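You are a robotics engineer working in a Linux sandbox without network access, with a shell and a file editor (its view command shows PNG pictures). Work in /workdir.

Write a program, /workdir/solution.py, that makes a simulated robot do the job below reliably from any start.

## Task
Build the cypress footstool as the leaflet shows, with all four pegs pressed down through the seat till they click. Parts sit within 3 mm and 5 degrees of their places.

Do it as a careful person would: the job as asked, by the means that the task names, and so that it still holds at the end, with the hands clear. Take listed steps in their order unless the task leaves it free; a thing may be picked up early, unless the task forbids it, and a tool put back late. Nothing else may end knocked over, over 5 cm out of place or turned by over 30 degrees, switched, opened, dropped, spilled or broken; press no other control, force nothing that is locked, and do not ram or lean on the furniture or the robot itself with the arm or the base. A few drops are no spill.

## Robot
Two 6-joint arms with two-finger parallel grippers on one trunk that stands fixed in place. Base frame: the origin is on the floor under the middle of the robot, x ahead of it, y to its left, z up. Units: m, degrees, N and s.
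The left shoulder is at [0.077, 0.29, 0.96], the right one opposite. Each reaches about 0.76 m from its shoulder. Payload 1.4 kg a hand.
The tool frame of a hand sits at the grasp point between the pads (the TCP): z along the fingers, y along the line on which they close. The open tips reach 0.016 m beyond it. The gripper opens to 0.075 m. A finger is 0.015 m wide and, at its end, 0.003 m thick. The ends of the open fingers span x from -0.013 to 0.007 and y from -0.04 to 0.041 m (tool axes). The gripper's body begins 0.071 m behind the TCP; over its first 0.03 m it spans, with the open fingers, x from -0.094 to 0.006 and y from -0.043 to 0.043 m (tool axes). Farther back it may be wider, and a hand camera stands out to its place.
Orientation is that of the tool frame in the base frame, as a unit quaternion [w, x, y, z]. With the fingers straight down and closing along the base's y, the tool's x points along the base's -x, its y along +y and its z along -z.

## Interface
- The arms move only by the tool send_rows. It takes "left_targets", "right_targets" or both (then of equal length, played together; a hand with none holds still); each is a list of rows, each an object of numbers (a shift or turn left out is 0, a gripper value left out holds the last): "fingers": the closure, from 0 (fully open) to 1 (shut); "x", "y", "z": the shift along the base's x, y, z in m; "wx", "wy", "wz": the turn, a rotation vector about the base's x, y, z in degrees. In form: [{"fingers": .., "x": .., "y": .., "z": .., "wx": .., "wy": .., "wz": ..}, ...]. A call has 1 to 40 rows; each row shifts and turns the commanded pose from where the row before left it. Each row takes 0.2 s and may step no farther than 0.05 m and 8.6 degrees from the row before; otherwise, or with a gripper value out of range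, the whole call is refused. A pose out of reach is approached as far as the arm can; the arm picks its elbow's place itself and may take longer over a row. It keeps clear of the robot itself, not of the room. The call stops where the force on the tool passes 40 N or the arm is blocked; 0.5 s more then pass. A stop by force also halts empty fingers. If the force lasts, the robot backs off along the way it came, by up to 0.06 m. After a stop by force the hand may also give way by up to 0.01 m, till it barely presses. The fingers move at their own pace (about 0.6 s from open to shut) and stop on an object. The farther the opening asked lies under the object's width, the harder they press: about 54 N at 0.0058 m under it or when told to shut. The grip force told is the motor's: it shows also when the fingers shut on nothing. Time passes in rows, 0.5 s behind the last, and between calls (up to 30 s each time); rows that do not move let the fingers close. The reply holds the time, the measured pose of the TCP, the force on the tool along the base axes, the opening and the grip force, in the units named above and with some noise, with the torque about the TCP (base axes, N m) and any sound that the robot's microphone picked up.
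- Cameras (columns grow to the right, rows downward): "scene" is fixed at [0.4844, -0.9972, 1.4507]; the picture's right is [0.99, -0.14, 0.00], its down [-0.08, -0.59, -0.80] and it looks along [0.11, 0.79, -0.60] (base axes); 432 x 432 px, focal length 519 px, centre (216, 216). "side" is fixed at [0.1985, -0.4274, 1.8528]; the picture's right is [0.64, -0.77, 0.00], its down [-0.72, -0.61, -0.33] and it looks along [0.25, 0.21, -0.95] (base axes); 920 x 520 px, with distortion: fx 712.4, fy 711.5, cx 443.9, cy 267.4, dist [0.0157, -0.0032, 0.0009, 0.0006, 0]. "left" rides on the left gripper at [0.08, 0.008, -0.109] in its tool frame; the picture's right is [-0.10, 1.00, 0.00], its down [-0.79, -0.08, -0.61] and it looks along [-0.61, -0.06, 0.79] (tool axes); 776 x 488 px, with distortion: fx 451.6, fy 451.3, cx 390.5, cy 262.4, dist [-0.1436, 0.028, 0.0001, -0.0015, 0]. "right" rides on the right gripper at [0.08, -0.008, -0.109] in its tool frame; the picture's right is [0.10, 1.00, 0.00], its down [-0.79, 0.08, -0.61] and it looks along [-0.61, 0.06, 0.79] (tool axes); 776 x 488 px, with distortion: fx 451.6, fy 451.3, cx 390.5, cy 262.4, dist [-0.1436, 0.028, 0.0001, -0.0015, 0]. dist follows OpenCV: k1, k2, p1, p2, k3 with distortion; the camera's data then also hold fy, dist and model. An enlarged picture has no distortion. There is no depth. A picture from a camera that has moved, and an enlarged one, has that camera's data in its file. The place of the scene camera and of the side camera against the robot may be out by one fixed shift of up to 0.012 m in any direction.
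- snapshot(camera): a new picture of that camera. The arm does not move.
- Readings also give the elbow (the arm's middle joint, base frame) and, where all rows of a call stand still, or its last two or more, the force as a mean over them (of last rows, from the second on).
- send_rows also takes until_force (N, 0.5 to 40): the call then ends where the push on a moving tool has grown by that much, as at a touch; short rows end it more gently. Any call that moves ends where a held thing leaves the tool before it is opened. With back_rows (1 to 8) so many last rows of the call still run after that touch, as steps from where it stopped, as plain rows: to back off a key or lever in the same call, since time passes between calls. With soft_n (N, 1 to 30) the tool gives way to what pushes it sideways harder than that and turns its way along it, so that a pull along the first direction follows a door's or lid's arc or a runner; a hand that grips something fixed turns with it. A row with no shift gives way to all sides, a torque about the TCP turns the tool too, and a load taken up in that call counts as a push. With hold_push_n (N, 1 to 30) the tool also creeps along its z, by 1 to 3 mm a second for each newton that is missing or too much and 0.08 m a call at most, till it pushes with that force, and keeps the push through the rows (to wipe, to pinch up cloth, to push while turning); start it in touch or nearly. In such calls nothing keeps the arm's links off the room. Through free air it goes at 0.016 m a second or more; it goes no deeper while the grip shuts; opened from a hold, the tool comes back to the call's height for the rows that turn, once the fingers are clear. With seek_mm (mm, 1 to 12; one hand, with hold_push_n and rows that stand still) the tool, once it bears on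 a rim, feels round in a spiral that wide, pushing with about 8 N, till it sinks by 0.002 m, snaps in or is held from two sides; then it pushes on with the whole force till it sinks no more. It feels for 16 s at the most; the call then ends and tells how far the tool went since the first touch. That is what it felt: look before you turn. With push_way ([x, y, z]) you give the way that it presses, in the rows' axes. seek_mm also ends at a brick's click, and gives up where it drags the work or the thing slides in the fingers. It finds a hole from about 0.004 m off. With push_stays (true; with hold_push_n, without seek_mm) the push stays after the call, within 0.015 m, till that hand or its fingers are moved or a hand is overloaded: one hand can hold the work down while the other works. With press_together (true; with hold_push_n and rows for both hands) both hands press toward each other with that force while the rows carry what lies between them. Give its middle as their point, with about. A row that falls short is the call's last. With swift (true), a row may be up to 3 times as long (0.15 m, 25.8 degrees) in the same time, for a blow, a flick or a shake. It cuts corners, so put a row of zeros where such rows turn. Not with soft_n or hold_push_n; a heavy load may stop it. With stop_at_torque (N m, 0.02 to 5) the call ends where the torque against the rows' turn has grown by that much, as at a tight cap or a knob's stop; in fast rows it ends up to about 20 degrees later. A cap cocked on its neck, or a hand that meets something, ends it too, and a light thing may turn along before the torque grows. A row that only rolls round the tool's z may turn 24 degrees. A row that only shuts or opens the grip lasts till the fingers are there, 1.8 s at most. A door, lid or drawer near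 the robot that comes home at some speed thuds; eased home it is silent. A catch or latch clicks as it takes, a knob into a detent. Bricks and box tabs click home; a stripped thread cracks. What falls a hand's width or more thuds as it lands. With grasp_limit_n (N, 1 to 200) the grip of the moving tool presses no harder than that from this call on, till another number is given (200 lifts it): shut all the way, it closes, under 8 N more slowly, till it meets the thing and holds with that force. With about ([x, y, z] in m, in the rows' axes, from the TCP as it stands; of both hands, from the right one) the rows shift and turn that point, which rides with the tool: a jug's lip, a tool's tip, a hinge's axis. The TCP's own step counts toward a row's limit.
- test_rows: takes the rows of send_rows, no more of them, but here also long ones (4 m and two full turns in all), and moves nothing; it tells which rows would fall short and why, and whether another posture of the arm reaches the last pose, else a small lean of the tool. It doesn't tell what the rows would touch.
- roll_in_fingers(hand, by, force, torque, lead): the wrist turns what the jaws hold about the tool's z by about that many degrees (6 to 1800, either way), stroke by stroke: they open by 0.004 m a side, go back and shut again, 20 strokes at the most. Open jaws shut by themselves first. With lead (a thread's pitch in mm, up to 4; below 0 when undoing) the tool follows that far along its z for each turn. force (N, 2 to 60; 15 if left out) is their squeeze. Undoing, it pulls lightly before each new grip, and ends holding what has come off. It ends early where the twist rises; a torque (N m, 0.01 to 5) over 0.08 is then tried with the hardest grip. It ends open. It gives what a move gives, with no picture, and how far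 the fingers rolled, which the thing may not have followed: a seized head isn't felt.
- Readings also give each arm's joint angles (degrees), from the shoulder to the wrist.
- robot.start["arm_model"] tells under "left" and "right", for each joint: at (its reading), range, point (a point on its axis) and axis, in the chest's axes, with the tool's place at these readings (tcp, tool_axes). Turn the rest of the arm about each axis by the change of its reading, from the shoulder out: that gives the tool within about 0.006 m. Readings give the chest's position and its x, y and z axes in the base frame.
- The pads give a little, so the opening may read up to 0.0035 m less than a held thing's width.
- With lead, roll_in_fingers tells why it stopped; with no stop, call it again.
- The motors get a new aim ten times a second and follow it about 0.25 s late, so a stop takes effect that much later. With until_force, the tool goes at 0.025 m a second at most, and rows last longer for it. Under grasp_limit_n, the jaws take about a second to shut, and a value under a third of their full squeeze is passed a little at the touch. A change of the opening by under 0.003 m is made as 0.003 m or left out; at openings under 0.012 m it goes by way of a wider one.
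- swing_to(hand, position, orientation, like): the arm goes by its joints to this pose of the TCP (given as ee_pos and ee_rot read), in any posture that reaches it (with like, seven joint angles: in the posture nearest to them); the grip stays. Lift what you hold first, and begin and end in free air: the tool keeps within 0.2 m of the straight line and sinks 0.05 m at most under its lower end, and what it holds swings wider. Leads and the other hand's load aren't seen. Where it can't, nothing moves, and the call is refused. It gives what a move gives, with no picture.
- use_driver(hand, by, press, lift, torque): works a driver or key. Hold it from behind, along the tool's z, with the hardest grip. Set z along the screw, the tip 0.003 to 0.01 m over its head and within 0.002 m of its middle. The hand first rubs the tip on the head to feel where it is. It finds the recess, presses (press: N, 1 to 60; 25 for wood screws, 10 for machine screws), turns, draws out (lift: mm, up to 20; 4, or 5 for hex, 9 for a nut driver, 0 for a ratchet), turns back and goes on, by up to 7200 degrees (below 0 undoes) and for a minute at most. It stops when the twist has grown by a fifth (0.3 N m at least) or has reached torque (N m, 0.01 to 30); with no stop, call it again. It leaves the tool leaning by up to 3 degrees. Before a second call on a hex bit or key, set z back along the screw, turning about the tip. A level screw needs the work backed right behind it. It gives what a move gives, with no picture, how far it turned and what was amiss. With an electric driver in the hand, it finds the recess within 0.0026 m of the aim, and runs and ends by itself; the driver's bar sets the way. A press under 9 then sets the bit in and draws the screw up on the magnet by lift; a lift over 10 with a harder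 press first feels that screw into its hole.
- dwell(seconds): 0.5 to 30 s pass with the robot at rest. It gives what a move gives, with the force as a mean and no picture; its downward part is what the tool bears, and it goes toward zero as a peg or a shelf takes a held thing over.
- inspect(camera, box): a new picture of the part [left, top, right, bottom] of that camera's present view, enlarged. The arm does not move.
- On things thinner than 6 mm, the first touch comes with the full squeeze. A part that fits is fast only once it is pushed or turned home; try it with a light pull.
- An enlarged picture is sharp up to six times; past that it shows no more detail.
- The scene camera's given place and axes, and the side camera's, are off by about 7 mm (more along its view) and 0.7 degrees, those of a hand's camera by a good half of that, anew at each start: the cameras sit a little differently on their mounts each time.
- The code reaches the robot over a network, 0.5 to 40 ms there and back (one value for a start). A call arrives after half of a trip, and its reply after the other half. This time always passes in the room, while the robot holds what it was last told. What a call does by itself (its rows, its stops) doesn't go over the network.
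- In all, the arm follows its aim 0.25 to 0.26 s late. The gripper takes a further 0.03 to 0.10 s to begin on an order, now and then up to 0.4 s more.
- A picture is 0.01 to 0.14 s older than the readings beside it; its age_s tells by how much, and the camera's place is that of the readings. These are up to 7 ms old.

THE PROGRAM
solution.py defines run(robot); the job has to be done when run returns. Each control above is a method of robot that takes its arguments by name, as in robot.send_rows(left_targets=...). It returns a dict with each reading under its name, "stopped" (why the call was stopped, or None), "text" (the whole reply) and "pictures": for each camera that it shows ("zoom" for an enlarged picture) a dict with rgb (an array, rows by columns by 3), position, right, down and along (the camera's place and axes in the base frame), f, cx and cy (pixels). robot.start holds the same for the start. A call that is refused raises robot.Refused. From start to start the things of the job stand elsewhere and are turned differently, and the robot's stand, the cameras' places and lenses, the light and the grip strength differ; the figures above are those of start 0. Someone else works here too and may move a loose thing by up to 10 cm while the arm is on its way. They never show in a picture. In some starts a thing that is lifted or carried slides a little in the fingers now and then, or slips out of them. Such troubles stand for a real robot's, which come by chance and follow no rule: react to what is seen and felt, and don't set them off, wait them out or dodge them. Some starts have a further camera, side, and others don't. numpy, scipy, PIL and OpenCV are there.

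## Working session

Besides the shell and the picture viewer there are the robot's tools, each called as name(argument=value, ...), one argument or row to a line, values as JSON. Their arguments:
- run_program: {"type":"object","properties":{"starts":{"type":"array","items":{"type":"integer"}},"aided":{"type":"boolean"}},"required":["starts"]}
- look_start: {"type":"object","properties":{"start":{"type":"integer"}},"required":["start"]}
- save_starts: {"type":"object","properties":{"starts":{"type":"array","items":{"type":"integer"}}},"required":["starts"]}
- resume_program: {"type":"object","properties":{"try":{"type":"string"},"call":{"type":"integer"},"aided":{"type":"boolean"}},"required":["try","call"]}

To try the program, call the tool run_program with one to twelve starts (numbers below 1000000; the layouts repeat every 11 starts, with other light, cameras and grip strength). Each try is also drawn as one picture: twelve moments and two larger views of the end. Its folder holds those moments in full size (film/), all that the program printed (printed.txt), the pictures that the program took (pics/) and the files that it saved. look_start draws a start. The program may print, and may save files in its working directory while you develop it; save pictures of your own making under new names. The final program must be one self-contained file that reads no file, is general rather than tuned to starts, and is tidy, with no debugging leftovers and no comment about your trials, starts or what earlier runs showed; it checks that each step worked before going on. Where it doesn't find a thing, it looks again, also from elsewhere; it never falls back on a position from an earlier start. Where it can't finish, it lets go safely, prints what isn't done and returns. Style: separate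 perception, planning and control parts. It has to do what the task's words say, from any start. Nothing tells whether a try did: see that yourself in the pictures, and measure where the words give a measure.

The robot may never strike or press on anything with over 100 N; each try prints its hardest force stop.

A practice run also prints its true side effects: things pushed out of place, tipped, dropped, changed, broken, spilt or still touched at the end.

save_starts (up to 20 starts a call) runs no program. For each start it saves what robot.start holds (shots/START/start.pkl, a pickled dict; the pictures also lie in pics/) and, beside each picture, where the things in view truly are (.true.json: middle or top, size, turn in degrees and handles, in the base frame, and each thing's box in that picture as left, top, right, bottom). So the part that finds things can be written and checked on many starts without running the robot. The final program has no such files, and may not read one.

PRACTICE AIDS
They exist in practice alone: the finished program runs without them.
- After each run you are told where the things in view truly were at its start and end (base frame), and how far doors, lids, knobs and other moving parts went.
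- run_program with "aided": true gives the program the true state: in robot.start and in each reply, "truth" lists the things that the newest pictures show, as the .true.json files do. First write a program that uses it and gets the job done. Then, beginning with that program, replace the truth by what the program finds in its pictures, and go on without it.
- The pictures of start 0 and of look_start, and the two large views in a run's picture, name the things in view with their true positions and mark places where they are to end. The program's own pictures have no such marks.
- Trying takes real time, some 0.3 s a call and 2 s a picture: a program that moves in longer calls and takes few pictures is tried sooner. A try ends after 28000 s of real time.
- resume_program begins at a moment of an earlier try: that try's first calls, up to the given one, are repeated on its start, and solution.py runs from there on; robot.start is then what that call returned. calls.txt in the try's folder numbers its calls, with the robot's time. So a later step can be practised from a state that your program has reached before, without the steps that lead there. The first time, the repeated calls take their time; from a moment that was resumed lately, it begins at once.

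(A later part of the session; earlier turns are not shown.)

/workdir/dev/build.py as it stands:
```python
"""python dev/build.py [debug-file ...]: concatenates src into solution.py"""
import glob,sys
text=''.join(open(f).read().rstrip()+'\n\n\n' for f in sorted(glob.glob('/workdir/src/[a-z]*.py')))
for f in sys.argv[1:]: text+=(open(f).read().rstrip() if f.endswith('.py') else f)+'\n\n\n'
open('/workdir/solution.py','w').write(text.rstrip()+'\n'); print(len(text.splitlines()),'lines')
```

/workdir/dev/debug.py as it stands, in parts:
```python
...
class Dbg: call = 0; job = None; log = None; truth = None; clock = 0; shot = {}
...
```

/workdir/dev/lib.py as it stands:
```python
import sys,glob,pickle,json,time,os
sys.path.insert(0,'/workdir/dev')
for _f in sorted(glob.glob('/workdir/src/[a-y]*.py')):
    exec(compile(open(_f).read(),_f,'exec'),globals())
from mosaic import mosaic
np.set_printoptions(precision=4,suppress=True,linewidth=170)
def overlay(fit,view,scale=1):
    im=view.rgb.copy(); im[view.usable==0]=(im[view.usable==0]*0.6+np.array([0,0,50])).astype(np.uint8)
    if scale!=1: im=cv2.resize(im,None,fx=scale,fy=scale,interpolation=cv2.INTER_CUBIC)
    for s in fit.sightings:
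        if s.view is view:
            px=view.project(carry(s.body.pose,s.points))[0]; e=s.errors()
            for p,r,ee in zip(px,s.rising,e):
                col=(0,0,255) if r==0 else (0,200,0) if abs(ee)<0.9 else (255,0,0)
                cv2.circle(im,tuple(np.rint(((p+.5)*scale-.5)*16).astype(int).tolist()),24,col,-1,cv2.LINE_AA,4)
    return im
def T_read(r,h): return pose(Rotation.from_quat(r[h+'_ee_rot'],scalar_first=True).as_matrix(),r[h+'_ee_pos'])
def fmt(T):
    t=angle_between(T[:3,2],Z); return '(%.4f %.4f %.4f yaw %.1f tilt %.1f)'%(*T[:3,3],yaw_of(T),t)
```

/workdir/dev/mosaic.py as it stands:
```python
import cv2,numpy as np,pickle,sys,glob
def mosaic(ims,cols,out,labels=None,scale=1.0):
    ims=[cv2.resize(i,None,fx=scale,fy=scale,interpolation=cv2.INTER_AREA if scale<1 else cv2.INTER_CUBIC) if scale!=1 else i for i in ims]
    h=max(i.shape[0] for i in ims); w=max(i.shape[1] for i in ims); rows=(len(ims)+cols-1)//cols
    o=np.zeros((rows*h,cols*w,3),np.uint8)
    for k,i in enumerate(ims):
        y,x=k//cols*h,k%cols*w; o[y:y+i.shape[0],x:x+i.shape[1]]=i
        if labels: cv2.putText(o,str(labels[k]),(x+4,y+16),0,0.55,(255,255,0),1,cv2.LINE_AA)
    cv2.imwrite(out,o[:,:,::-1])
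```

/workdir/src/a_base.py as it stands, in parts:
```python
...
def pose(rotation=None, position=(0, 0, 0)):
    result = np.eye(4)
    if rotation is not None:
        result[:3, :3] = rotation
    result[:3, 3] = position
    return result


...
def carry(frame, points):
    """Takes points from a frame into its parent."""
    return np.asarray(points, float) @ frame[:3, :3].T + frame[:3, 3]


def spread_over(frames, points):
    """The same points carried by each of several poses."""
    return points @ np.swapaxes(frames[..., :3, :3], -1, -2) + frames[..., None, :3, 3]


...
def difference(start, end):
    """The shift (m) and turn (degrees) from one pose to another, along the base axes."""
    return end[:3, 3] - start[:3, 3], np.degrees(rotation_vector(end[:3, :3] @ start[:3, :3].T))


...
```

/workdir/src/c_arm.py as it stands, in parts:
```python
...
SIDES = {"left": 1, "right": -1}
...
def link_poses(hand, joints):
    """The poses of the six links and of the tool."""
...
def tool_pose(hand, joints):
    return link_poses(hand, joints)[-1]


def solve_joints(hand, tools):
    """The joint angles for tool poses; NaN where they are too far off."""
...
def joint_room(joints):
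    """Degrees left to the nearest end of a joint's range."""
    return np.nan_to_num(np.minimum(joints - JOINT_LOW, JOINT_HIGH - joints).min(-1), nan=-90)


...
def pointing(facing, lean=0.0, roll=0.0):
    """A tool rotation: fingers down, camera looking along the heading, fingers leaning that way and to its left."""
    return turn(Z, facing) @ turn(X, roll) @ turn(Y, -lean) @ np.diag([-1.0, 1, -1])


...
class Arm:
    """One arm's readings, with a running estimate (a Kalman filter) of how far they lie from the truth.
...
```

```bash
cd /workdir; grep -n "advance at call 132" -A 32 runs/008_start10/log.txt | cut -c1-230; grep -n "advance at call 236" -A 9 runs/008_start6/log.txt | cut -c1-230; python dev/off.py 8:10 $(python -c "
import glob
print(*[c for c in sorted(int(f.split('look')[-1][:-4]) for f in glob.glob('runs/008_start10/ck/look*.pkl')) if c>132])")
```

```text
127:== advance at call 132 138s site [381.4 -200.7 740.0] y89.8 t0.0 built 4 leg[0.6 -0.9 0.0] y0.3 t0.0 leg[0.8 -0.9 -0.0] y0.5 t0.0 rail[0.9 0.0 0.3] y0.4 t0.1 seat[-0.1 -0.0 0.4] y-0.0 t0.0 
128-park left    
129-   133 142s l n16 cmd[-150.6 458.4 60.3] 40.4d got[-151.8 458.4 59.8] F[-0 1 1] w74.5 g0    
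130-take right peg [409.3 1.6 745.9] y-176.9 t90.0  
131-   134 146s r n16 cmd[116.0 308.4 -267.4] 42.9d got[113.5 309.4 -267.3] F[-1 -1 0] w32.2 g0    
132- look 135 r 0.6s r 0.50/40 P 0.58/32 d[1.1 0.8 0.1] 5.8 tool r[-0.4 -3.5 -3.7] 0.7 s[4 5 5]
133-   136 148s r n2 cmd[4.6 -2.3 2.2] 5.7d got[5.4 -3.2 1.6] F[0 1 -1] w32.2 g0    
134-   137 149s r n3 cmd[33.4 2.0 -29.1] 0.2d got[33.6 1.3 -27.1] F[-1 -1 -0] w32.2 g0    
135- look 138 r 0.5s P 0.60/34 d[0.0 1.8 0.0] 4.0 tool r[-2.6 0.6 -2.2] 0.3 s[3 4 4]
136-   139 150s r n1 cmd[2.3 -0.1 -3.0] 4.0d got[2.3 1.5 -2.7] F[0 1 -1] w32.2 g0    
137-   140 151s r n1 cmd[-0.3 -1.1 -0.5] 0.2d got[-0.2 -2.1 -1.3] F[0 -0 0] w32.2 g0    
138-   141 152s r n5 cmd[0.0 0.0 -5.0] 0.0d got[0.3 0.5 -1.2] F[-1 -0 1] w32.2 g0 {'until_force': 8} STOP in row 5 (right hand): touch  ['stopped in row 5 (right hand)']
139-   142 153s r n1 cmd[0.0 0.0 0.0] 0.0d got[1.1 0.3 0.5] F[0 1 1] w10.1 g58    
140-   143 154s r n2 cmd[0.0 0.0 24.9] 0.0d got[-0.4 -1.3 23.8] F[1 0 -1] w10.1 g58    
141-fit_in right    
142-   144 157s r n32 cmd[37.8 -311.7 159.6] 132.7d got[-40.0 18.2 262.5] F[0 0 -1] w0.0 g44  STOP in row 11 (right hand): the held thing left the tool; the commanded pose is now the measured one heard: thud ['heard', 'stopped in 
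143-Traceback (most recent call last):
144-  File "solution.py", line 2386, in run
145-    else: _run(spy)
146-          ~~~~^^^^^
147-  File "solution.py", line 2271, in run
148-    job.finish()
149-    ~~~~~~~~~~^^
150-  File "solution.py", line 2264, in finish
151-    while self.advance():
152-          ~~~~~~~~~~~~^^
153-  File "solution.py", line 2374, in advance
154-    return _advance(self)
155-  File "solution.py", line 2260, in advance
156-    self.hands.fit_in(arm, move.grip, lambda: stool.frame(body.shape) @ in_stool, stool.built)
157-    ~~~~~~~~~~~~~~~~~^^^^^^^^^^^^^^^^^^^^^^^^^^^^^^^^^^^^^^^^^^^^^^^^^^^^^^^^^^^^^^^^^^^^^^^^^
158-  File "solution.py", line 2362, in outer
159-    return inner(self, *a, **k)
217:== advance at call 236 205s site [498.5 26.5 740.0] y90.1 t0.0 built 4 leg[0.8 -0.9 0.0] y0.1 t0.0 leg[0.1 0.4 0.0] y0.2 t0.0 rail[0.9 -0.7 0.9] y0.5 t0.1 seat[0.1 0.1 -0.0] y-0.0 t0.1 
218-park right    
219-   237 208s r n4 cmd[3.2 -3.6 -3.5] 8.7d got[2.5 -3.6 -5.1] F[0 -1 1] w75.0 g0    
220-take left peg [352.6 87.9 746.0] y27.1 t90.1  
221-   238 212s l n19 cmd[-197.4 4.8 -139.4] 120.5d got[-189.8 -4.7 -127.7] F[-0 -1 -0] w31.8 g0   left hand out of reach, approached as far as the arm can: row 18 (row 18: the arm would meet the robot's body; short by 0.006 m and
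222- look 239 l 0.4s s 0.45/27 P 0.77/34 d[1.1 -0.2 -0.0] 3.1 p 0.46/27 p 0.26/10 tool l[0.3 2.2 -2.3] 0.8 s[4 5 4]
223-   240 214s l n2 cmd[-6.9 8.7 -11.5] 4.4d got[-0.1 0.0 -0.1] F[0 -1 -1] w31.8 g0   left hand out of reach, approached as far as the arm can: row 1 (row 1: the arm would meet the robot's body; short by 0.009 m and 2.0 degrees) 
224-   241 214s l n1 cmd[-4.1 5.2 -6.8] 2.7d got[0.0 0.0 0.0] F[-1 1 0] w31.8 g0   left hand out of reach, approached as far as the arm can: row 1 (row 1: the arm would meet the robot's body; short by 0.01 m and 3.0 degrees) ['lef
225-   242 215s l n1 cmd[-4.1 5.2 -6.8] 2.7d got[0.0 0.1 0.0] F[-1 0 1] w31.8 g0   left hand out of reach, approached as far as the arm can: row 1 (row 1: the arm would meet the robot's body; short by 0.009 m and 3.0 degrees) ['le
226-   243 216s l n1 cmd[-4.1 5.2 -6.8] 2.7d got[0.0 0.0 0.0] F[-1 1 1] w31.8 g0   left hand out of reach, approached as far as the arm can: row 1 (row 1: the arm would meet the robot's body; short by 0.01 m and 3.0 degrees) ['lef
 look 135 r 0.8s r 0.50/40 P 0.58/32 d[1.1 0.8 0.1] 5.8 tool r[-0.4 -3.5 -3.7] 0.7 s[4 5 5]
 look 138 r 0.5s P 0.60/34 d[0.0 1.8 0.0] 4.0 tool r[-2.6 0.6 -2.2] 0.3 s[3 4 4]
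```

View /workdir/view/m1.png

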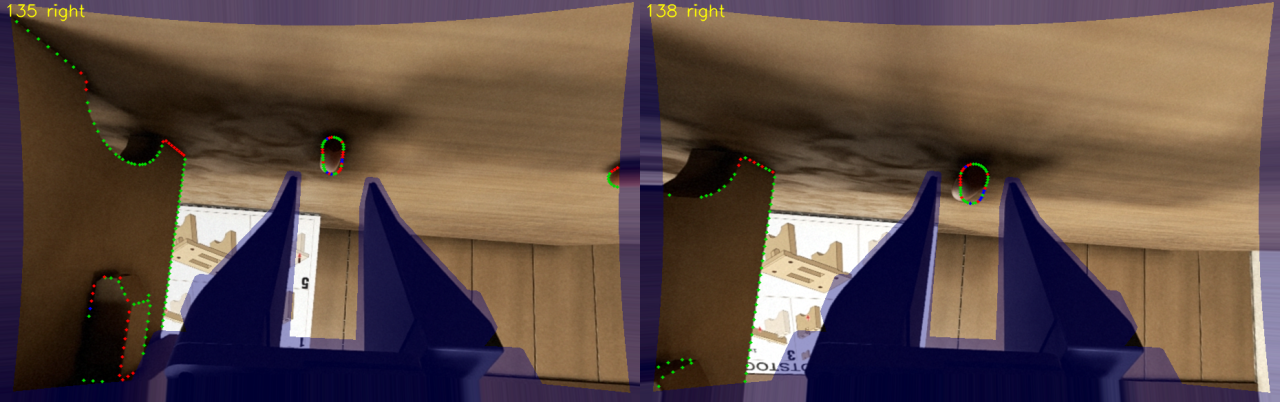

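```bash
cd /workdir; cat > /tmp/body.py <<'E'
import sys; sys.path.insert(0,'/workdir/dev')
from lib import *
rows=[]
for s in (6,10):
    for hand,T,text in pickle.load(open(f'/workdir/runs/009_start{s}/tests.pkl','rb')):
        j=solve_joints(hand,T); L=link_poses(hand,j); sg=SIDES[hand]
        kind='ok' if 'every row' in text else 'body' if "robot's body" in text else 'other'
        rows.append((kind,hand,j*[sg,1,1,1,sg,sg],[l[:3,3]*[1,sg,1] for l in L],text,T))
import collections; print(collections.Counter(r[0] for r in rows))
for r in sorted(rows,key=lambda r:r[2][0]):
    if r[0]=='body': print(r[1][0],np.round(r[2]).astype(int),'elb',np.round(r[3][2]*1000).astype(int),'wr',np.round(r[3][3]*1000).astype(int),'w2',np.round(r[3][4]*1000).astype(int),'tcp',np.round(r[3][6]*1000).astype(int),r[4][r[4].find('body')+4:][:60])
print([r[4] for r in rows if r[0]=='body'][0])
pickle.dump(rows,open('/tmp/rows.pkl','wb'))
E
python /tmp/body.py | cut -c1-200 | head -70; cat /tmp/exp.py | head -50
```

```text
Counter({'ok': 356, 'body': 22, 'other': 6})
r [-75  36  21  36  41  85] elb [ 106  130 1173] wr [154 -46 999] w2 [153 -41 925] tcp [288   6 829] ; short by 0.09 m and 38.0 degrees; no clear posture reaches
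r [-75  36  21  36  41  85] elb [ 106  130 1173] wr [154 -46 999] w2 [153 -41 925] tcp [288   6 829] ; short by 0.092 m and 39.0 degrees; no clear posture reache
l [-73  47   4  50   8  37] elb [ 121   96 1140] wr [179 -98 989] w2 [175 -85 916] tcp [204  -9 764] ; short by 0.136 m and 32.0 degrees; no clear posture reache
l [-73  47   4  50   8  37] elb [ 121   96 1140] wr [179 -98 989] w2 [175 -85 916] tcp [204  -9 764] ; short by 0.136 m and 32.0 degrees; no clear posture reache
l [-70  19  34  43  13  67] elb [  96  202 1210] wr [ 165   17 1053] w2 [162  24 979] tcp [223  80 828] ; short by 0.038 m and 16.0 degrees; no clear posture reache
l [-70  19  34  43  13  67] elb [  96  202 1210] wr [ 165   17 1053] w2 [162  24 979] tcp [223  80 828] ; short by 0.037 m and 15.0 degrees; no clear posture reache
r [-62  55  -9  76   4   6] elb [ 169   90 1111] wr [268 -98 975] w2 [250 -64 912] tcp [207  55 795] ; short by 0.046 m and 9.0 degrees; no clear posture reaches
r [-62  55  -9  76   4   6] elb [ 169   90 1111] wr [268 -98 975] w2 [250 -64 912] tcp [207  55 795] ; short by 0.048 m and 10.0 degrees; no clear posture reache
r [-62  17  34  40  39 -93] elb [ 107  213 1212] wr [ 200   37 1057] w2 [199  39 983] tcp [261  75 827] ; short by 0.013 m and 3.0 degrees; no clear posture reaches
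r [-62  17  34  40  39 -93] elb [ 107  213 1212] wr [ 200   37 1057] w2 [199  39 983] tcp [261  75 827] ; short by 0.013 m and 3.0 degrees; no clear posture reaches
r [-59  39  27  -7  38 -45] elb [ 155  141 1166] wr [234   8 967] w2 [254 -25 904] tcp [348 -30 760] ; short by 0.126 m and 11.0 degrees; another posture of the 
r [-59  39  27  -7  38 -45] elb [ 155  141 1166] wr [234   8 967] w2 [254 -25 904] tcp [348 -30 760] ; short by 0.126 m and 11.0 degrees; another posture of the 
l [-49  24  48 -13  11 -18] elb [ 144  204 1201] wr [230 105 985] w2 [255  77 922] tcp [302  52 758] ; short by 0.075 m and 3.0 degrees; another posture of the a
l [-49  24  48 -13  11 -18] elb [ 144  204 1201] wr [230 105 985] w2 [255  77 922] tcp [302  52 758] ; short by 0.074 m and 3.0 degrees; another posture of the a
l [-46  18  50  -8  18 -28] elb [ 131  226 1211] wr [ 233  120 1006] w2 [258  94 942] tcp [314  81 779] ; short by 0.05 m and 3.0 degrees; another posture of the ar
l [-46  18  50  -8  18 -28] elb [ 131  226 1211] wr [ 233  120 1006] w2 [258  94 942] tcp [314  81 779] ; short by 0.05 m and 3.0 degrees; no clear posture reaches 
l [-37  16  66 -16  41 -55] elb [ 134  245 1214] wr [209 188 980] w2 [234 169 913] tcp [315 211 767] ; short by 0.186 m and 41.0 degrees; another posture of the 
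l [-37  16  66 -16  41 -55] elb [ 134  245 1214] wr [209 188 980] w2 [234 169 913] tcp [315 211 767] ; short by 0.186 m and 41.0 degrees; another posture of the 
r [-24 -32  58  47   6 -19] elb [ -48  348 1185] wr [ 177  248 1131] w2 [ 197  239 1060] tcp [207 239 889] ; short by 0.067 m and 9.0 degrees; no clear posture reaches
r [-24 -32  58  47   6 -19] elb [ -48  348 1185] wr [ 177  248 1131] w2 [ 197  239 1060] tcp [207 239 889] ; short by 0.066 m and 9.0 degrees; no clear posture reaches
r [ 41 -25  83  29 -26 -98] elb [ -11  239 1198] wr [ 127  358 1024] w2 [131 361 950] tcp [214 285 821] ; short by 0.042 m and 38.0 degrees; no clear posture reache
r [ 41 -25  83  29 -26 -98] elb [ -11  239 1198] wr [ 127  358 1024] w2 [131 361 950] tcp [214 285 821] ; short by 0.043 m and 38.0 degrees; no clear posture reache
left hand would fall short: row 1 (row 1: the arm would meet the robot's body; short by 0.075 m and 3.0 degrees; another posture of the arm reaches the last pose)
def run(robot):
    Dbg.log=open('log.txt','w'); spy=Spy(robot); job=Job(spy)
    Planner.choose_site=lambda *a:(np.eye(4),[])
    job.wake(); H=job.hands; rng=np.random.default_rng(1); tests=[]
    for arm in job.arms:
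        s=SIDES[arm.hand]
        for k in range(12):
            poses=[]
            for n in range(8):
                while True:
                    T=pose(pointing(rng.uniform(-180,180),rng.uniform(-50,50),0),(rng.uniform(0.2,0.45),s*rng.uniform(-0.25,0.3),rng.uniform(0.75,1.05)))
                    if joint_room(solve_joints(arm.hand,T))>2: break
                row=dict(zip(("x","y","z","wx","wy","wz"),np.concatenate(difference(arm.reading,T)).tolist()))
                r=robot.test_rows(**{arm.hand+'_targets':[row]}); tests.append((arm.hand,T,r['text'][:600]))
    pickle.dump(tests,open('tests.pkl','wb'))
    for arm in job.arms:
        s=SIDES[arm.hand]; target=job.eyes.all(SEAT if s>0 else LEG)[0].middle
        if s<0: target=np.mean([b.middle for b in job.eyes.all(LEG)],0)
        place=target-0.14*unit((target-[0.06,s*0.3,0])*[1,1,0]); place[2]=0.95
        H.travel(arm,arm.solve(camera_aimed(place,target)))
        H.look(arm,[])
        q0=arm.joints.copy(); last=arm.reading
        for k in range(22):
            T=tool_pose(arm.hand,q0+rng.uniform(-0.5,0.5,6))
            H.mover.send(arm,[pose(T[:3,:3]@last[:3,:3].T@arm.reading[:3,:3],T[:3,3]-last[:3,3]+arm.reading[:3,3])]); last=T
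            H.look(arm,[])
        H.park(arm,np.array([0.47,s*0.2,TABLE]),TABLE_POINTS)
```

```bash
cd /workdir; cat > /tmp/exp.py <<'E'
def run(robot):
    Dbg.log=open('log.txt','w'); arms=[Arm(h,robot.start) for h in SIDES]; tests=[]
    rng=np.random.default_rng(int(abs(robot.start['left_ee_pos'][0])*1e5))
    for arm in arms:
        s=SIDES[arm.hand]
        for k in range(350):
            while True:
                T=pose(pointing(rng.uniform(-180,180),rng.uniform(-50,50),rng.uniform(-20,20)),(rng.uniform(0.18,0.5),s*rng.uniform(-0.25,0.5),0.745+0.33*rng.uniform()**2))
                j=solve_joints(arm.hand,T)
                if joint_room(j)>2 and link_poses(arm.hand,j)[3][0,3]<0.3: break
            path=np.linspace(arm.joints,j,9); P=tool_pose(arm.hand,path); P[0]=arm.reading
            rows=[dict(zip(("x","y","z","wx","wy","wz"),np.concatenate(difference(a,b)).tolist())) for a,b in zip(P,P[1:])]
            try: r=robot.test_rows(**{arm.hand+'_targets':rows}); tests.append((arm.hand,path[1:],r['text'][:1500]))
            except robot.Refused as e: tests.append((arm.hand,path[1:],'refused '+str(e)))
    pickle.dump(tests,open('tests.pkl','wb'))
E
python dev/build.py dev/debug.py /tmp/exp.py
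```

```text
2409 lines
```

run_program(
  starts=[0,1,2,3],
)

```text
start 0: the program ran to its end; ended at 29 s after 700 calls; force stops 0; side effects: none; picture: runs/010_start0/film.png
truly, at the start (base frame, m): footstool leg middle [0.507, -0.158, 0.806], turned -99.0 degrees; footstool leg middle [0.439, -0.446, 0.806], turned -51.0 degrees; footstool rail middle [0.505, -0.261, 0.762], turned -29.0 degrees; footstool seat middle [0.512, 0.029, 0.751], turned 97.0 degrees; cherry peg middle [0.489, 0.239, 0.746], turned -110.0 degrees; cherry peg middle [0.348, -0.292, 0.746], turned 176.0 degrees; cherry peg middle [0.38, 0.189, 0.746], turned -16.0 degrees; cherry peg middle [0.313, -0.385, 0.746], turned -15.0 degrees
truly, at the end (base frame, m): footstool leg middle [0.507, -0.158, 0.806], turned -99.0 degrees; footstool leg middle [0.439, -0.446, 0.806], turned -51.0 degrees; footstool rail middle [0.505, -0.261, 0.762], turned -29.0 degrees; footstool seat middle [0.512, 0.029, 0.751], turned 97.0 degrees; cherry peg middle [0.489, 0.239, 0.746], turned -110.0 degrees; cherry peg middle [0.348, -0.292, 0.746], turned 176.0 degrees; cherry peg middle [0.38, 0.189, 0.746], turned -16.0 degrees; cherry peg middle [0.313, -0.385, 0.746], turned -15.0 degrees

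start 1: the program ran to its end; ended at 11 s after 700 calls; force stops 0; side effects: none; picture: runs/010_start1/film.png
truly, at the start (base frame, m): footstool leg middle [0.555, 0.005, 0.806], turned -65.0 degrees; footstool leg middle [0.406, -0.234, 0.806], turned -65.0 degrees; footstool rail middle [0.429, -0.13, 0.762], turned -15.0 degrees; footstool seat middle [0.592, 0.203, 0.751], turned -142.0 degrees; cherry peg middle [0.315, 0.118, 0.746], turned -3.0 degrees; cherry peg middle [0.403, -0.021, 0.746], turned -53.0 degrees; cherry peg middle [0.343, -0.011, 0.746], turned 114.0 degrees; cherry peg middle [0.411, 0.032, 0.746], turned 50.0 degrees
truly, at the end (base frame, m): footstool leg middle [0.555, 0.005, 0.806], turned -65.0 degrees; footstool leg middle [0.406, -0.234, 0.806], turned -65.0 degrees; footstool rail middle [0.429, -0.13, 0.762], turned -15.0 degrees; footstool seat middle [0.592, 0.203, 0.751], turned -142.0 degrees; cherry peg middle [0.315, 0.118, 0.746], turned -3.0 degrees; cherry peg middle [0.403, -0.021, 0.746], turned -53.0 degrees; cherry peg middle [0.343, -0.011, 0.746], turned 114.0 degrees; cherry peg middle [0.411, 0.032, 0.746], turned 50.0 degrees

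start 2: the program ran to its end; ended at 5 s after 700 calls; force stops 0; side effects: none; picture: runs/010_start2/film.png
truly, at the start (base frame, m): footstool leg middle [0.593, 0.04, 0.806], turned -109.0 degrees; footstool leg middle [0.504, -0.146, 0.806], turned -62.0 degrees; footstool rail middle [0.586, -0.267, 0.762], turned -155.0 degrees; footstool seat middle [0.556, 0.342, 0.751], turned -45.0 degrees; cherry peg middle [0.538, 0.145, 0.746], turned 24.0 degrees; cherry peg middle [0.394, -0.002, 0.746], turned -38.0 degrees; cherry peg middle [0.453, -0.008, 0.746], turned -53.0 degrees; cherry peg middle [0.396, -0.159, 0.746], turned -46.0 degrees
truly, at the end (base frame, m): footstool leg middle [0.593, 0.04, 0.806], turned -109.0 degrees; footstool leg middle [0.504, -0.146, 0.806], turned -62.0 degrees; footstool rail middle [0.586, -0.267, 0.762], turned -155.0 degrees; footstool seat middle [0.556, 0.342, 0.751], turned -45.0 degrees; cherry peg middle [0.538, 0.145, 0.746], turned 24.0 degrees; cherry peg middle [0.394, -0.002, 0.746], turned -38.0 degrees; cherry peg middle [0.453, -0.008, 0.746], turned -53.0 degrees; cherry peg middle [0.396, -0.159, 0.746], turned -46.0 degrees

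start 3: the program ran to its end; ended at 16 s after 700 calls; force stops 0; side effects: none; picture: runs/010_start3/film.png
truly, at the start (base frame, m): footstool leg middle [0.561, -0.024, 0.806], turned -87.0 degrees; footstool leg middle [0.398, -0.339, 0.806], turned -77.0 degrees; footstool rail middle [0.583, -0.178, 0.762], turned -25.0 degrees; footstool seat middle [0.493, 0.227, 0.751], turned 109.0 degrees; cherry peg middle [0.464, 0.042, 0.746], turned -87.0 degrees; cherry peg middle [0.387, 0.012, 0.746], turned -161.0 degrees; cherry peg middle [0.36, -0.098, 0.746], turned -13.0 degrees; cherry peg middle [0.327, 0.204, 0.746], turned -13.0 degrees
truly, at the end (base frame, m): footstool leg middle [0.561, -0.024, 0.806], turned -87.0 degrees; footstool leg middle [0.398, -0.339, 0.806], turned -77.0 degrees; footstool rail middle [0.583, -0.178, 0.762], turned -25.0 degrees; footstool seat middle [0.493, 0.227, 0.751], turned 109.0 degrees; cherry peg middle [0.464, 0.042, 0.746], turned -87.0 degrees; cherry peg middle [0.387, 0.012, 0.746], turned -161.0 degrees; cherry peg middle [0.36, -0.098, 0.746], turned -13.0 degrees; cherry peg middle [0.327, 0.204, 0.746], turned -13.0 degrees
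```

```bash
cd /workdir; cat > /tmp/body2.py <<'E'
import sys; sys.path.insert(0,'/workdir/dev')
from lib import *
import re,collections
D=[];c=collections.Counter(); ex={}
for s in range(4):
    for hand,path,text in pickle.load(open(f'/workdir/runs/010_start{s}/tests.pkl','rb')):
        key=re.sub(r'[-\d.]+','#',text); key=re.sub(r'(#, )+#','#',key).replace('left','H').replace('right','H'); c[key]+=1; ex[key]=text
        D.append((hand,path,text))
for k,n in c.most_common(12): print(n,ex[k][:330])
pickle.dump(D,open('/tmp/D.pkl','wb'))
E
python /tmp/body2.py
```

```text
1718 every row is in reach
345 right hand would fall short: row 8 (row 8: the arm would meet the robot's body; short by 0.008 m and 3.0 degrees; no clear posture reaches the last pose from here; it does with the tool turned by [-2.0, 15.0, 3.0] degrees about the base axes)
257 right hand would fall short: row 7, 8 (row 7: the arm would meet the robot's body; short by 0.017 m and 8.0 degrees; no clear posture reaches the last pose from here)
246 right hand would fall short: row 4, 5, 6, 7, 8 (row 4: the arm would meet the other arm; short by 0.043 m and 3.0 degrees; no clear posture reaches the last pose from here; it does with the tool turned by [14.0, 26.0, -3.0] degrees about the base axes)
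165 right hand would fall short: row 4, 5, 6, 7, 8 (row 4: the arm would meet the other arm; short by 0.038 m and 17.0 degrees; no clear posture reaches the last pose from here)
61 right hand would fall short: row 3, 4, 5, 6, 7, 8 (row 3: the arm would meet the other arm; short by 0.021 m and 12.0 degrees; another posture of the arm reaches the last pose)
8 left hand would fall short: row 8 (row 8: the arm would meet the robot's body; short by 0.034 m and 12.0 degrees; another posture of the arm reaches the last pose)
```

```bash
cd /workdir; cat > /tmp/body3.py <<'E'
import sys; sys.path.insert(0,'/workdir/dev')
from lib import *
import re,collections
D=pickle.load(open('/tmp/D.pkl','rb')); J=[];Yv=[];short=[]
for hand,path,text in D:
    sg=SIDES[hand]; m=re.search(r'\(row (\d+): ([^;]*); short by ([\d.]+) m and ([\d.]+)',text)
    p=path*[sg,1,1,1,sg,sg]
    n=8 if not m else int(m.group(1))-1
    for k in range(max(0,n-3),n): J.append(p[k]);Yv.append(0);short.append(0)
    if m and 'body' in m.group(2): J.append(p[n]);Yv.append(1);short.append(float(m.group(3)))
J=np.array(J);Yv=np.array(Yv);short=np.array(short); print(len(J),Yv.sum()); np.savez('/tmp/JY.npz',J=J,Y=Yv,S=short)
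L=link_poses('left',J)
im=np.full((600,1500,3),255,np.uint8)
def plot(k,a,b,ra,rb):
    for y in (0,1):
        for u,v in zip(a[Yv==y],b[Yv==y]): cv2.circle(im,(int((k%3)*500+(u-ra[0])/(ra[1]-ra[0])*480+10),int((k//3)*300+290-(v-rb[0])/(rb[1]-rb[0])*280)),1+y,(0,0,255) if y else (0,150,0),-1)
w=L[3][:,:3,3]; w2=L[4][:,:3,3]; t=L[6][:,:3,3]
plot(0,w[:,1],w[:,0],(-0.25,0.6),(0,0.35)); plot(1,w2[:,1],w2[:,0],(-0.25,0.6),(0,0.35)); plot(2,t[:,1],t[:,0],(-0.25,0.6),(0.15,0.5))
plot(3,J[:,0],J[:,1],(-90,70),(-50,70)); plot(4,J[:,0],J[:,2],(-90,70),(-40,90)); plot(5,w[:,0],w[:,2],(0,0.35),(0.85,1.35))
cv2.imwrite('view/m1.png',im)
E
python /tmp/body3.py
```

```text
8879 610
```

View /workdir/view/m1.png

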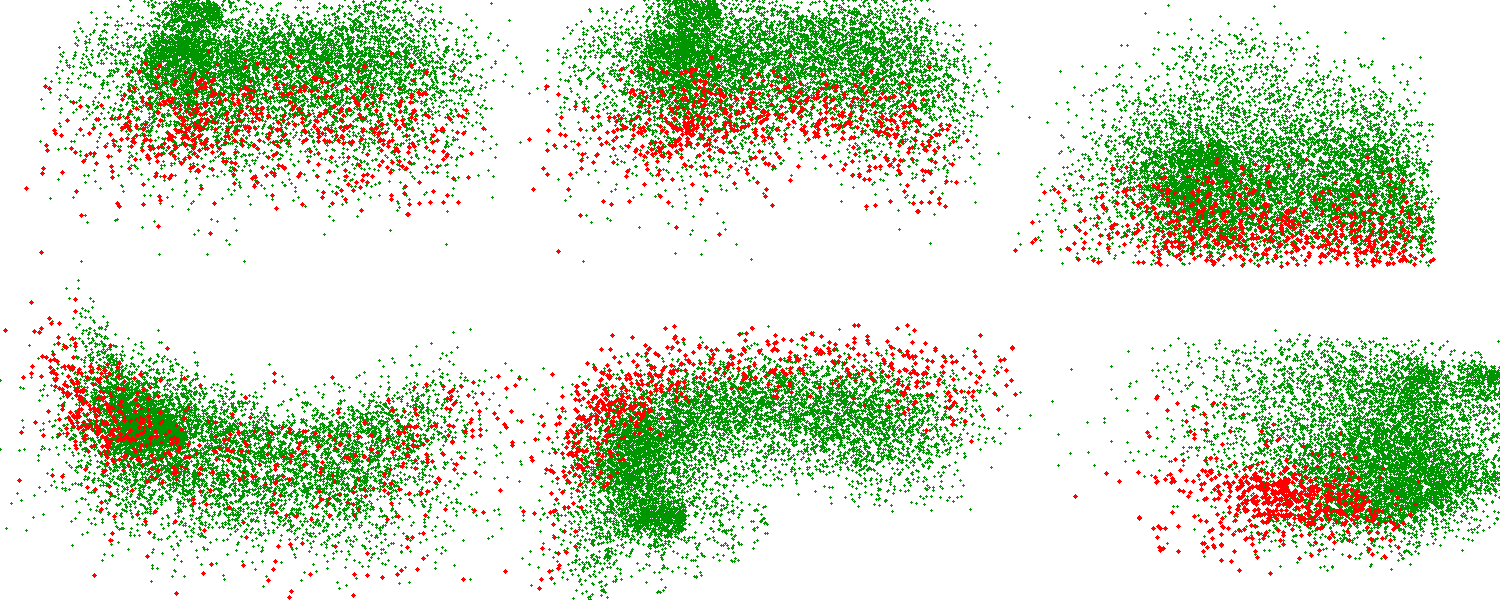

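```bash
cd /workdir; cat > /tmp/body4.py <<'E'
import sys; sys.path.insert(0,'/workdir/dev')
from lib import *
from scipy.optimize import minimize
d=np.load('/tmp/JY.npz'); J,Yv,S=d['J'],d['Y'],d['S']
L=link_poses('left',J); keep=L[4][:,0,3]<0.33; J,Yv=J[keep],Yv[keep]; L=link_poses('left',J); T=L[6]
def dist(p,box):
    x0,z1,z2,y0=box
    return np.sqrt(np.maximum(p[...,0]-x0,0)**2+np.maximum(np.maximum(z1-p[...,2],p[...,2]-z2),0)**2+np.maximum(np.abs(p[...,1])-y0,0)**2+1e-12)+np.minimum(np.maximum(p[...,0]-x0,p[...,2]-z2),0)
def gap(v,K):
    s=v[4:4+4*K].reshape(K,4); P=spread_over(T,np.c_[s[:,0],0*s[:,0],s[:,2]])
    g=dist(P,v[:4])-s[:,3]
    return np.c_[g,dist(L[3][:,:3,3],v[:4])-v[-1]]
def loss(v,K,w):
    g=gap(v,K).min(1)/w; return np.logaddexp(0,np.where(Yv==1,g,-g)).clip(0,8).mean()
K=4; v=np.r_[0.12,0.85,0.96,0.4, 0.09,0,-0.12,0.03, -0.07,0,-0.07,0.04, -0.044,0,-0.17,0.05, 0,0,0,0.02, 0.05]
for w in (0.01,0.004,0.002):
    v=minimize(loss,v,args=(K,w),method='BFGS',options=dict(maxiter=120)).x; g=gap(v,K); gm=g.min(1)
    print(w,v[:4],'\n',v[4:-1].reshape(K,4),v[-1],'missed',((gm>0)&(Yv==1)).sum(),'false',((gm<0)&(Yv==0)).sum(),np.bincount(g.argmin(1)[Yv==1]))
print(np.sort(gm[Yv==1])[-30:]*1000); print(np.sort(gm[Yv==0])[:20]*1000)
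for k in np.argsort(-gm*Yv)[:12]: print(np.round(J[k]),L[3][k,:3,3],T[k,:3,3],carry(T[k],(0.09,0,-0.12)))
E
python /tmp/body4.py
```

```text
0.01 [0.137  0.8101 0.8344 0.413 ] 
 [[-0.0238  0.     -0.1035 -0.0697]
 [-0.0389  0.     -0.0611  0.0951]
 [ 0.089   0.     -0.1207  0.0366]
 [ 0.2299  0.      0.0196 -0.0526]] 0.07676413683253565 missed 135 false 36 [  0 446 142  20   2]
0.004 [0.1538 0.8081 0.8412 0.4215] 
 [[-0.0238  0.     -0.1035 -0.0697]
 [-0.0368  0.     -0.0592  0.0803]
 [ 0.0839  0.     -0.118   0.0286]
 [ 0.2572  0.      0.022  -0.0459]] 0.069137447009477 missed 104 false 51 [  0 449 138  21   2]
0.002 [0.1568 0.8106 0.8421 0.4233] 
 [[-0.0238  0.     -0.1035 -0.0697]
 [-0.0367  0.     -0.0607  0.0778]
 [ 0.0819  0.     -0.1176  0.0283]
 [ 0.2647  0.      0.0234 -0.0382]] 0.06844844693817183 missed 101 false 54 [  0 448 139  21   2]
[  8.2671   8.5871   8.5938   9.025    9.1357   9.1793   9.2189  10.6806  11.4247  13.4541  13.7196  16.0826  16.6924  17.483   17.579   18.4755  20.2978  20.9635
  27.9565  28.4969  30.0176  31.8272  32.8085  36.5592  48.7152  49.4553  52.8581  56.1906  83.2474 102.6395]
[-10.8734 -10.7567 -10.5653 -10.0897  -9.8485  -9.615   -8.8798  -6.622   -6.5617  -6.4098  -6.33    -5.7517  -5.5332  -5.5076  -5.4939  -5.2541  -5.1213  -4.9423
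  -4.875   -4.7153]
[  10.  -43.   50.   78.  -30. -107.] [0.1483 0.3159 1.183 ] [0.2    0.2044 0.9873] [0.2151 0.1915 1.136 ]
[ 40. -41.  52.  71. -17. -96.] [0.1338 0.3628 1.1726] [0.2199 0.3162 0.9556] [0.2436 0.2709 1.0967]
[  61.  -46.   63.   65.  -35. -101.] [0.0999 0.373  1.1304] [0.2308 0.3408 0.9475] [0.2329 0.3363 1.0974]
[ 48. -26.  60.  75. -43. -46.] [0.1551 0.4047 1.109 ] [0.1969 0.248  0.9552] [0.1624 0.2606 1.1007]
[ 34. -44.  62.  63. -22. -93.] [0.1318 0.3489 1.1333] [0.2221 0.2864 0.9249] [0.2264 0.2422 1.0682]
[  48.  -37.   60.   61.  -28. -105.] [0.1343 0.3824 1.1282] [0.2395 0.3266 0.929 ] [0.2615 0.3203 1.0772]
[-62. -44.  63.  65.  22.  82.] [0.1018 0.2218 1.1249] [0.1994 0.2571 0.9135] [0.2202 0.2983 1.0562]
[ -1. -17.  50.  52.   1. -11.] [0.2412 0.2968 1.1294] [0.2211 0.2925 0.8859] [0.1215 0.2739 0.9965]
[-56. -29.  59.  61.  22. 114.] [0.1348 0.1876 1.1197] [0.226  0.2316 0.9068] [0.273  0.2165 1.0484]
[ -4. -46.  55.  38.   9.  -8.] [0.1416 0.2944 1.163 ] [0.2724 0.3039 0.9572] [0.126  0.2835 0.9829]
[ -2. -38.  53.  58.   6.  14.] [0.1704 0.297  1.1632] [0.1993 0.3244 0.9228] [0.0806 0.3358 1.0138]
[-34.  -3.  48.  59.  20.  -1.] [0.244  0.1741 1.0911] [0.1917 0.2778 0.8796] [0.1197 0.2755 1.0111]
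```

```bash
cd /workdir; cat > /tmp/body5.py <<'E'
import sys; sys.path.insert(0,'/workdir/dev')
from lib import *
from scipy.optimize import minimize
d=np.load('/tmp/JY.npz'); J,Yv,S=d['J'],d['Y'],d['S']
L=link_poses('left',J); keep=L[4][:,0,3]<0.33; J,Yv=J[keep],Yv[keep]; L=link_poses('left',J); T=L[6]
def gap(v):
    x0,z2,cx,r,z3,x1,z4=v[:7]; s=v[7:].reshape(-1,3)
    P=spread_over(T,np.c_[s[:,0],0*s[:,0],s[:,1]]); P=np.concatenate([P,L[4][:,None,:3,3]],1); R=np.r_[s[:,2],0.04]
    bar=np.hypot(np.maximum(P[...,0]-x0,0),np.maximum(P[...,2]-z2,0)+1e-9)
    col=np.hypot(np.maximum(np.hypot(P[...,0]-cx,P[...,1]-0.3)-r,0),np.maximum(P[...,2]-z3,0)+1e-9)
    mid=np.hypot(np.maximum(P[...,0]-x1,0),np.maximum(P[...,2]-z4,0)+1e-9)
    return np.c_[bar-R,col-R,mid-R]
def loss(v,w):
    g=gap(v).min(1)/w; return (np.logaddexp(0,np.where(Yv==1,g,-g)).clip(0,10)*(1+2*Yv)).mean()
v=np.r_[0.16,0.84,0.06,0.06,1.05,0.1,0.95, 0.082,-0.118,0.03, -0.04,-0.07,0.07, -0.044,-0.15,0.05, 0,-0.01,0.04]
for w in (0.006,0.003,0.0015):
    v=minimize(loss,v,args=(w,),method='BFGS',options=dict(maxiter=100)).x; g=gap(v); gm=g.min(1)
    print(w,v[:7],'\n',v[7:].reshape(-1,3).ravel(),'missed',((gm>0)&(Yv==1)).sum(),'false',((gm<0)&(Yv==0)).sum(),np.bincount(g.argmin(1)[Yv==1]))
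print(np.sort(gm[Yv==1])[-30:]*1000); print(np.sort(gm[Yv==0])[:20]*1000)
for k in np.argsort(-gm*Yv)[:8]: print(np.round(J[k]),L[3][k,:3,3],T[k,:3,3],carry(T[k],(0.09,0,-0.12)))
E
python /tmp/body5.py
```

```text
0.006 [ 0.1592  0.8418  0.0501  0.0643  0.9939 -0.004   0.9268] 
 [ 0.09   -0.1107  0.0217 -0.0396 -0.0611  0.0758 -0.0559 -0.1523  0.0289 -0.0186 -0.0155  0.0541] missed 32 false 198 [137 383   6  41   6  26  11]
0.003 [ 0.1659  0.8444  0.0453  0.0753  0.9983 -0.004   0.9268] 
 [ 0.0999 -0.1058  0.0099 -0.0412 -0.061   0.0683 -0.0509 -0.1551  0.0199 -0.0178 -0.0136  0.046 ] missed 36 false 196 [132 385   0  45  12  25  11]
0.0015 [ 0.1704  0.8435  0.0464  0.0808  0.9965 -0.004   0.9268] 
 [ 0.1049 -0.1003  0.0041 -0.0428 -0.0608  0.0643 -0.0509 -0.1551  0.0199 -0.0181 -0.0119  0.0414] missed 36 false 209 [126 386   0  51  10  24  12   0   0   1]
[ 0.5728  0.9524  1.095   1.3682  2.2144  2.5262  2.6286  2.8001  2.8884  2.9568  3.224   3.4114  3.7875  3.8481  4.3076  4.4606  4.9932  5.0699  5.2347  5.3192  5.5604
  5.6242  5.7327  5.7726  6.6505  7.2064  7.3664  8.2949  8.4021 10.0092]
[-64.2811 -64.2811 -64.2811 -64.2811 -64.2811 -64.2811 -60.7212 -53.0737 -51.5315 -49.8453 -48.2788 -47.1756 -45.838  -45.0817 -42.8757 -40.     -38.509  -37.981
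 -36.5232 -30.6906]
[-75.  49. -15.  48.  29.  69.] [ 0.1763 -0.1411  1.0492] [ 0.2917 -0.124   0.8489] [ 0.2936 -0.0689  0.9884]
[-64.  20.  36.  -2.  -6.  16.] [0.1888 0.0309 1.0389] [ 0.2292 -0.0683  0.8193] [0.2045 0.0731 0.8629]
[ -50.   22.   40.   28.   19. -106.] [0.2447 0.0801 1.015 ] [0.2623 0.0821 0.7699] [ 0.1857 -0.0152  0.8545]
[-63.  46.  11.   4. -22.  64.] [ 0.2379 -0.0509  0.9716] [ 0.2622 -0.1536  0.7503] [ 0.335  -0.0331  0.802 ]
[-68.  24.  24.  51.  27.  50.] [ 0.1875 -0.0116  1.0589] [0.2618 0.0834 0.8581] [0.2556 0.1195 1.0036]
[-53.  17.  43.  13. -13.  83.] [0.2233 0.0818 1.0323] [0.2705 0.0292 0.7967] [0.3367 0.1299 0.886 ]
[-64.   9.  47.   4.   9.  -8.] [0.1702 0.0772 1.0509] [0.2254 0.0114 0.8226] [0.1364 0.1188 0.8779]
[-26. -43.  61.  29. -18.  -2.] [0.1424 0.2606 1.1357] [0.2344 0.1579 0.9372] [0.1188 0.2509 0.959 ]
```

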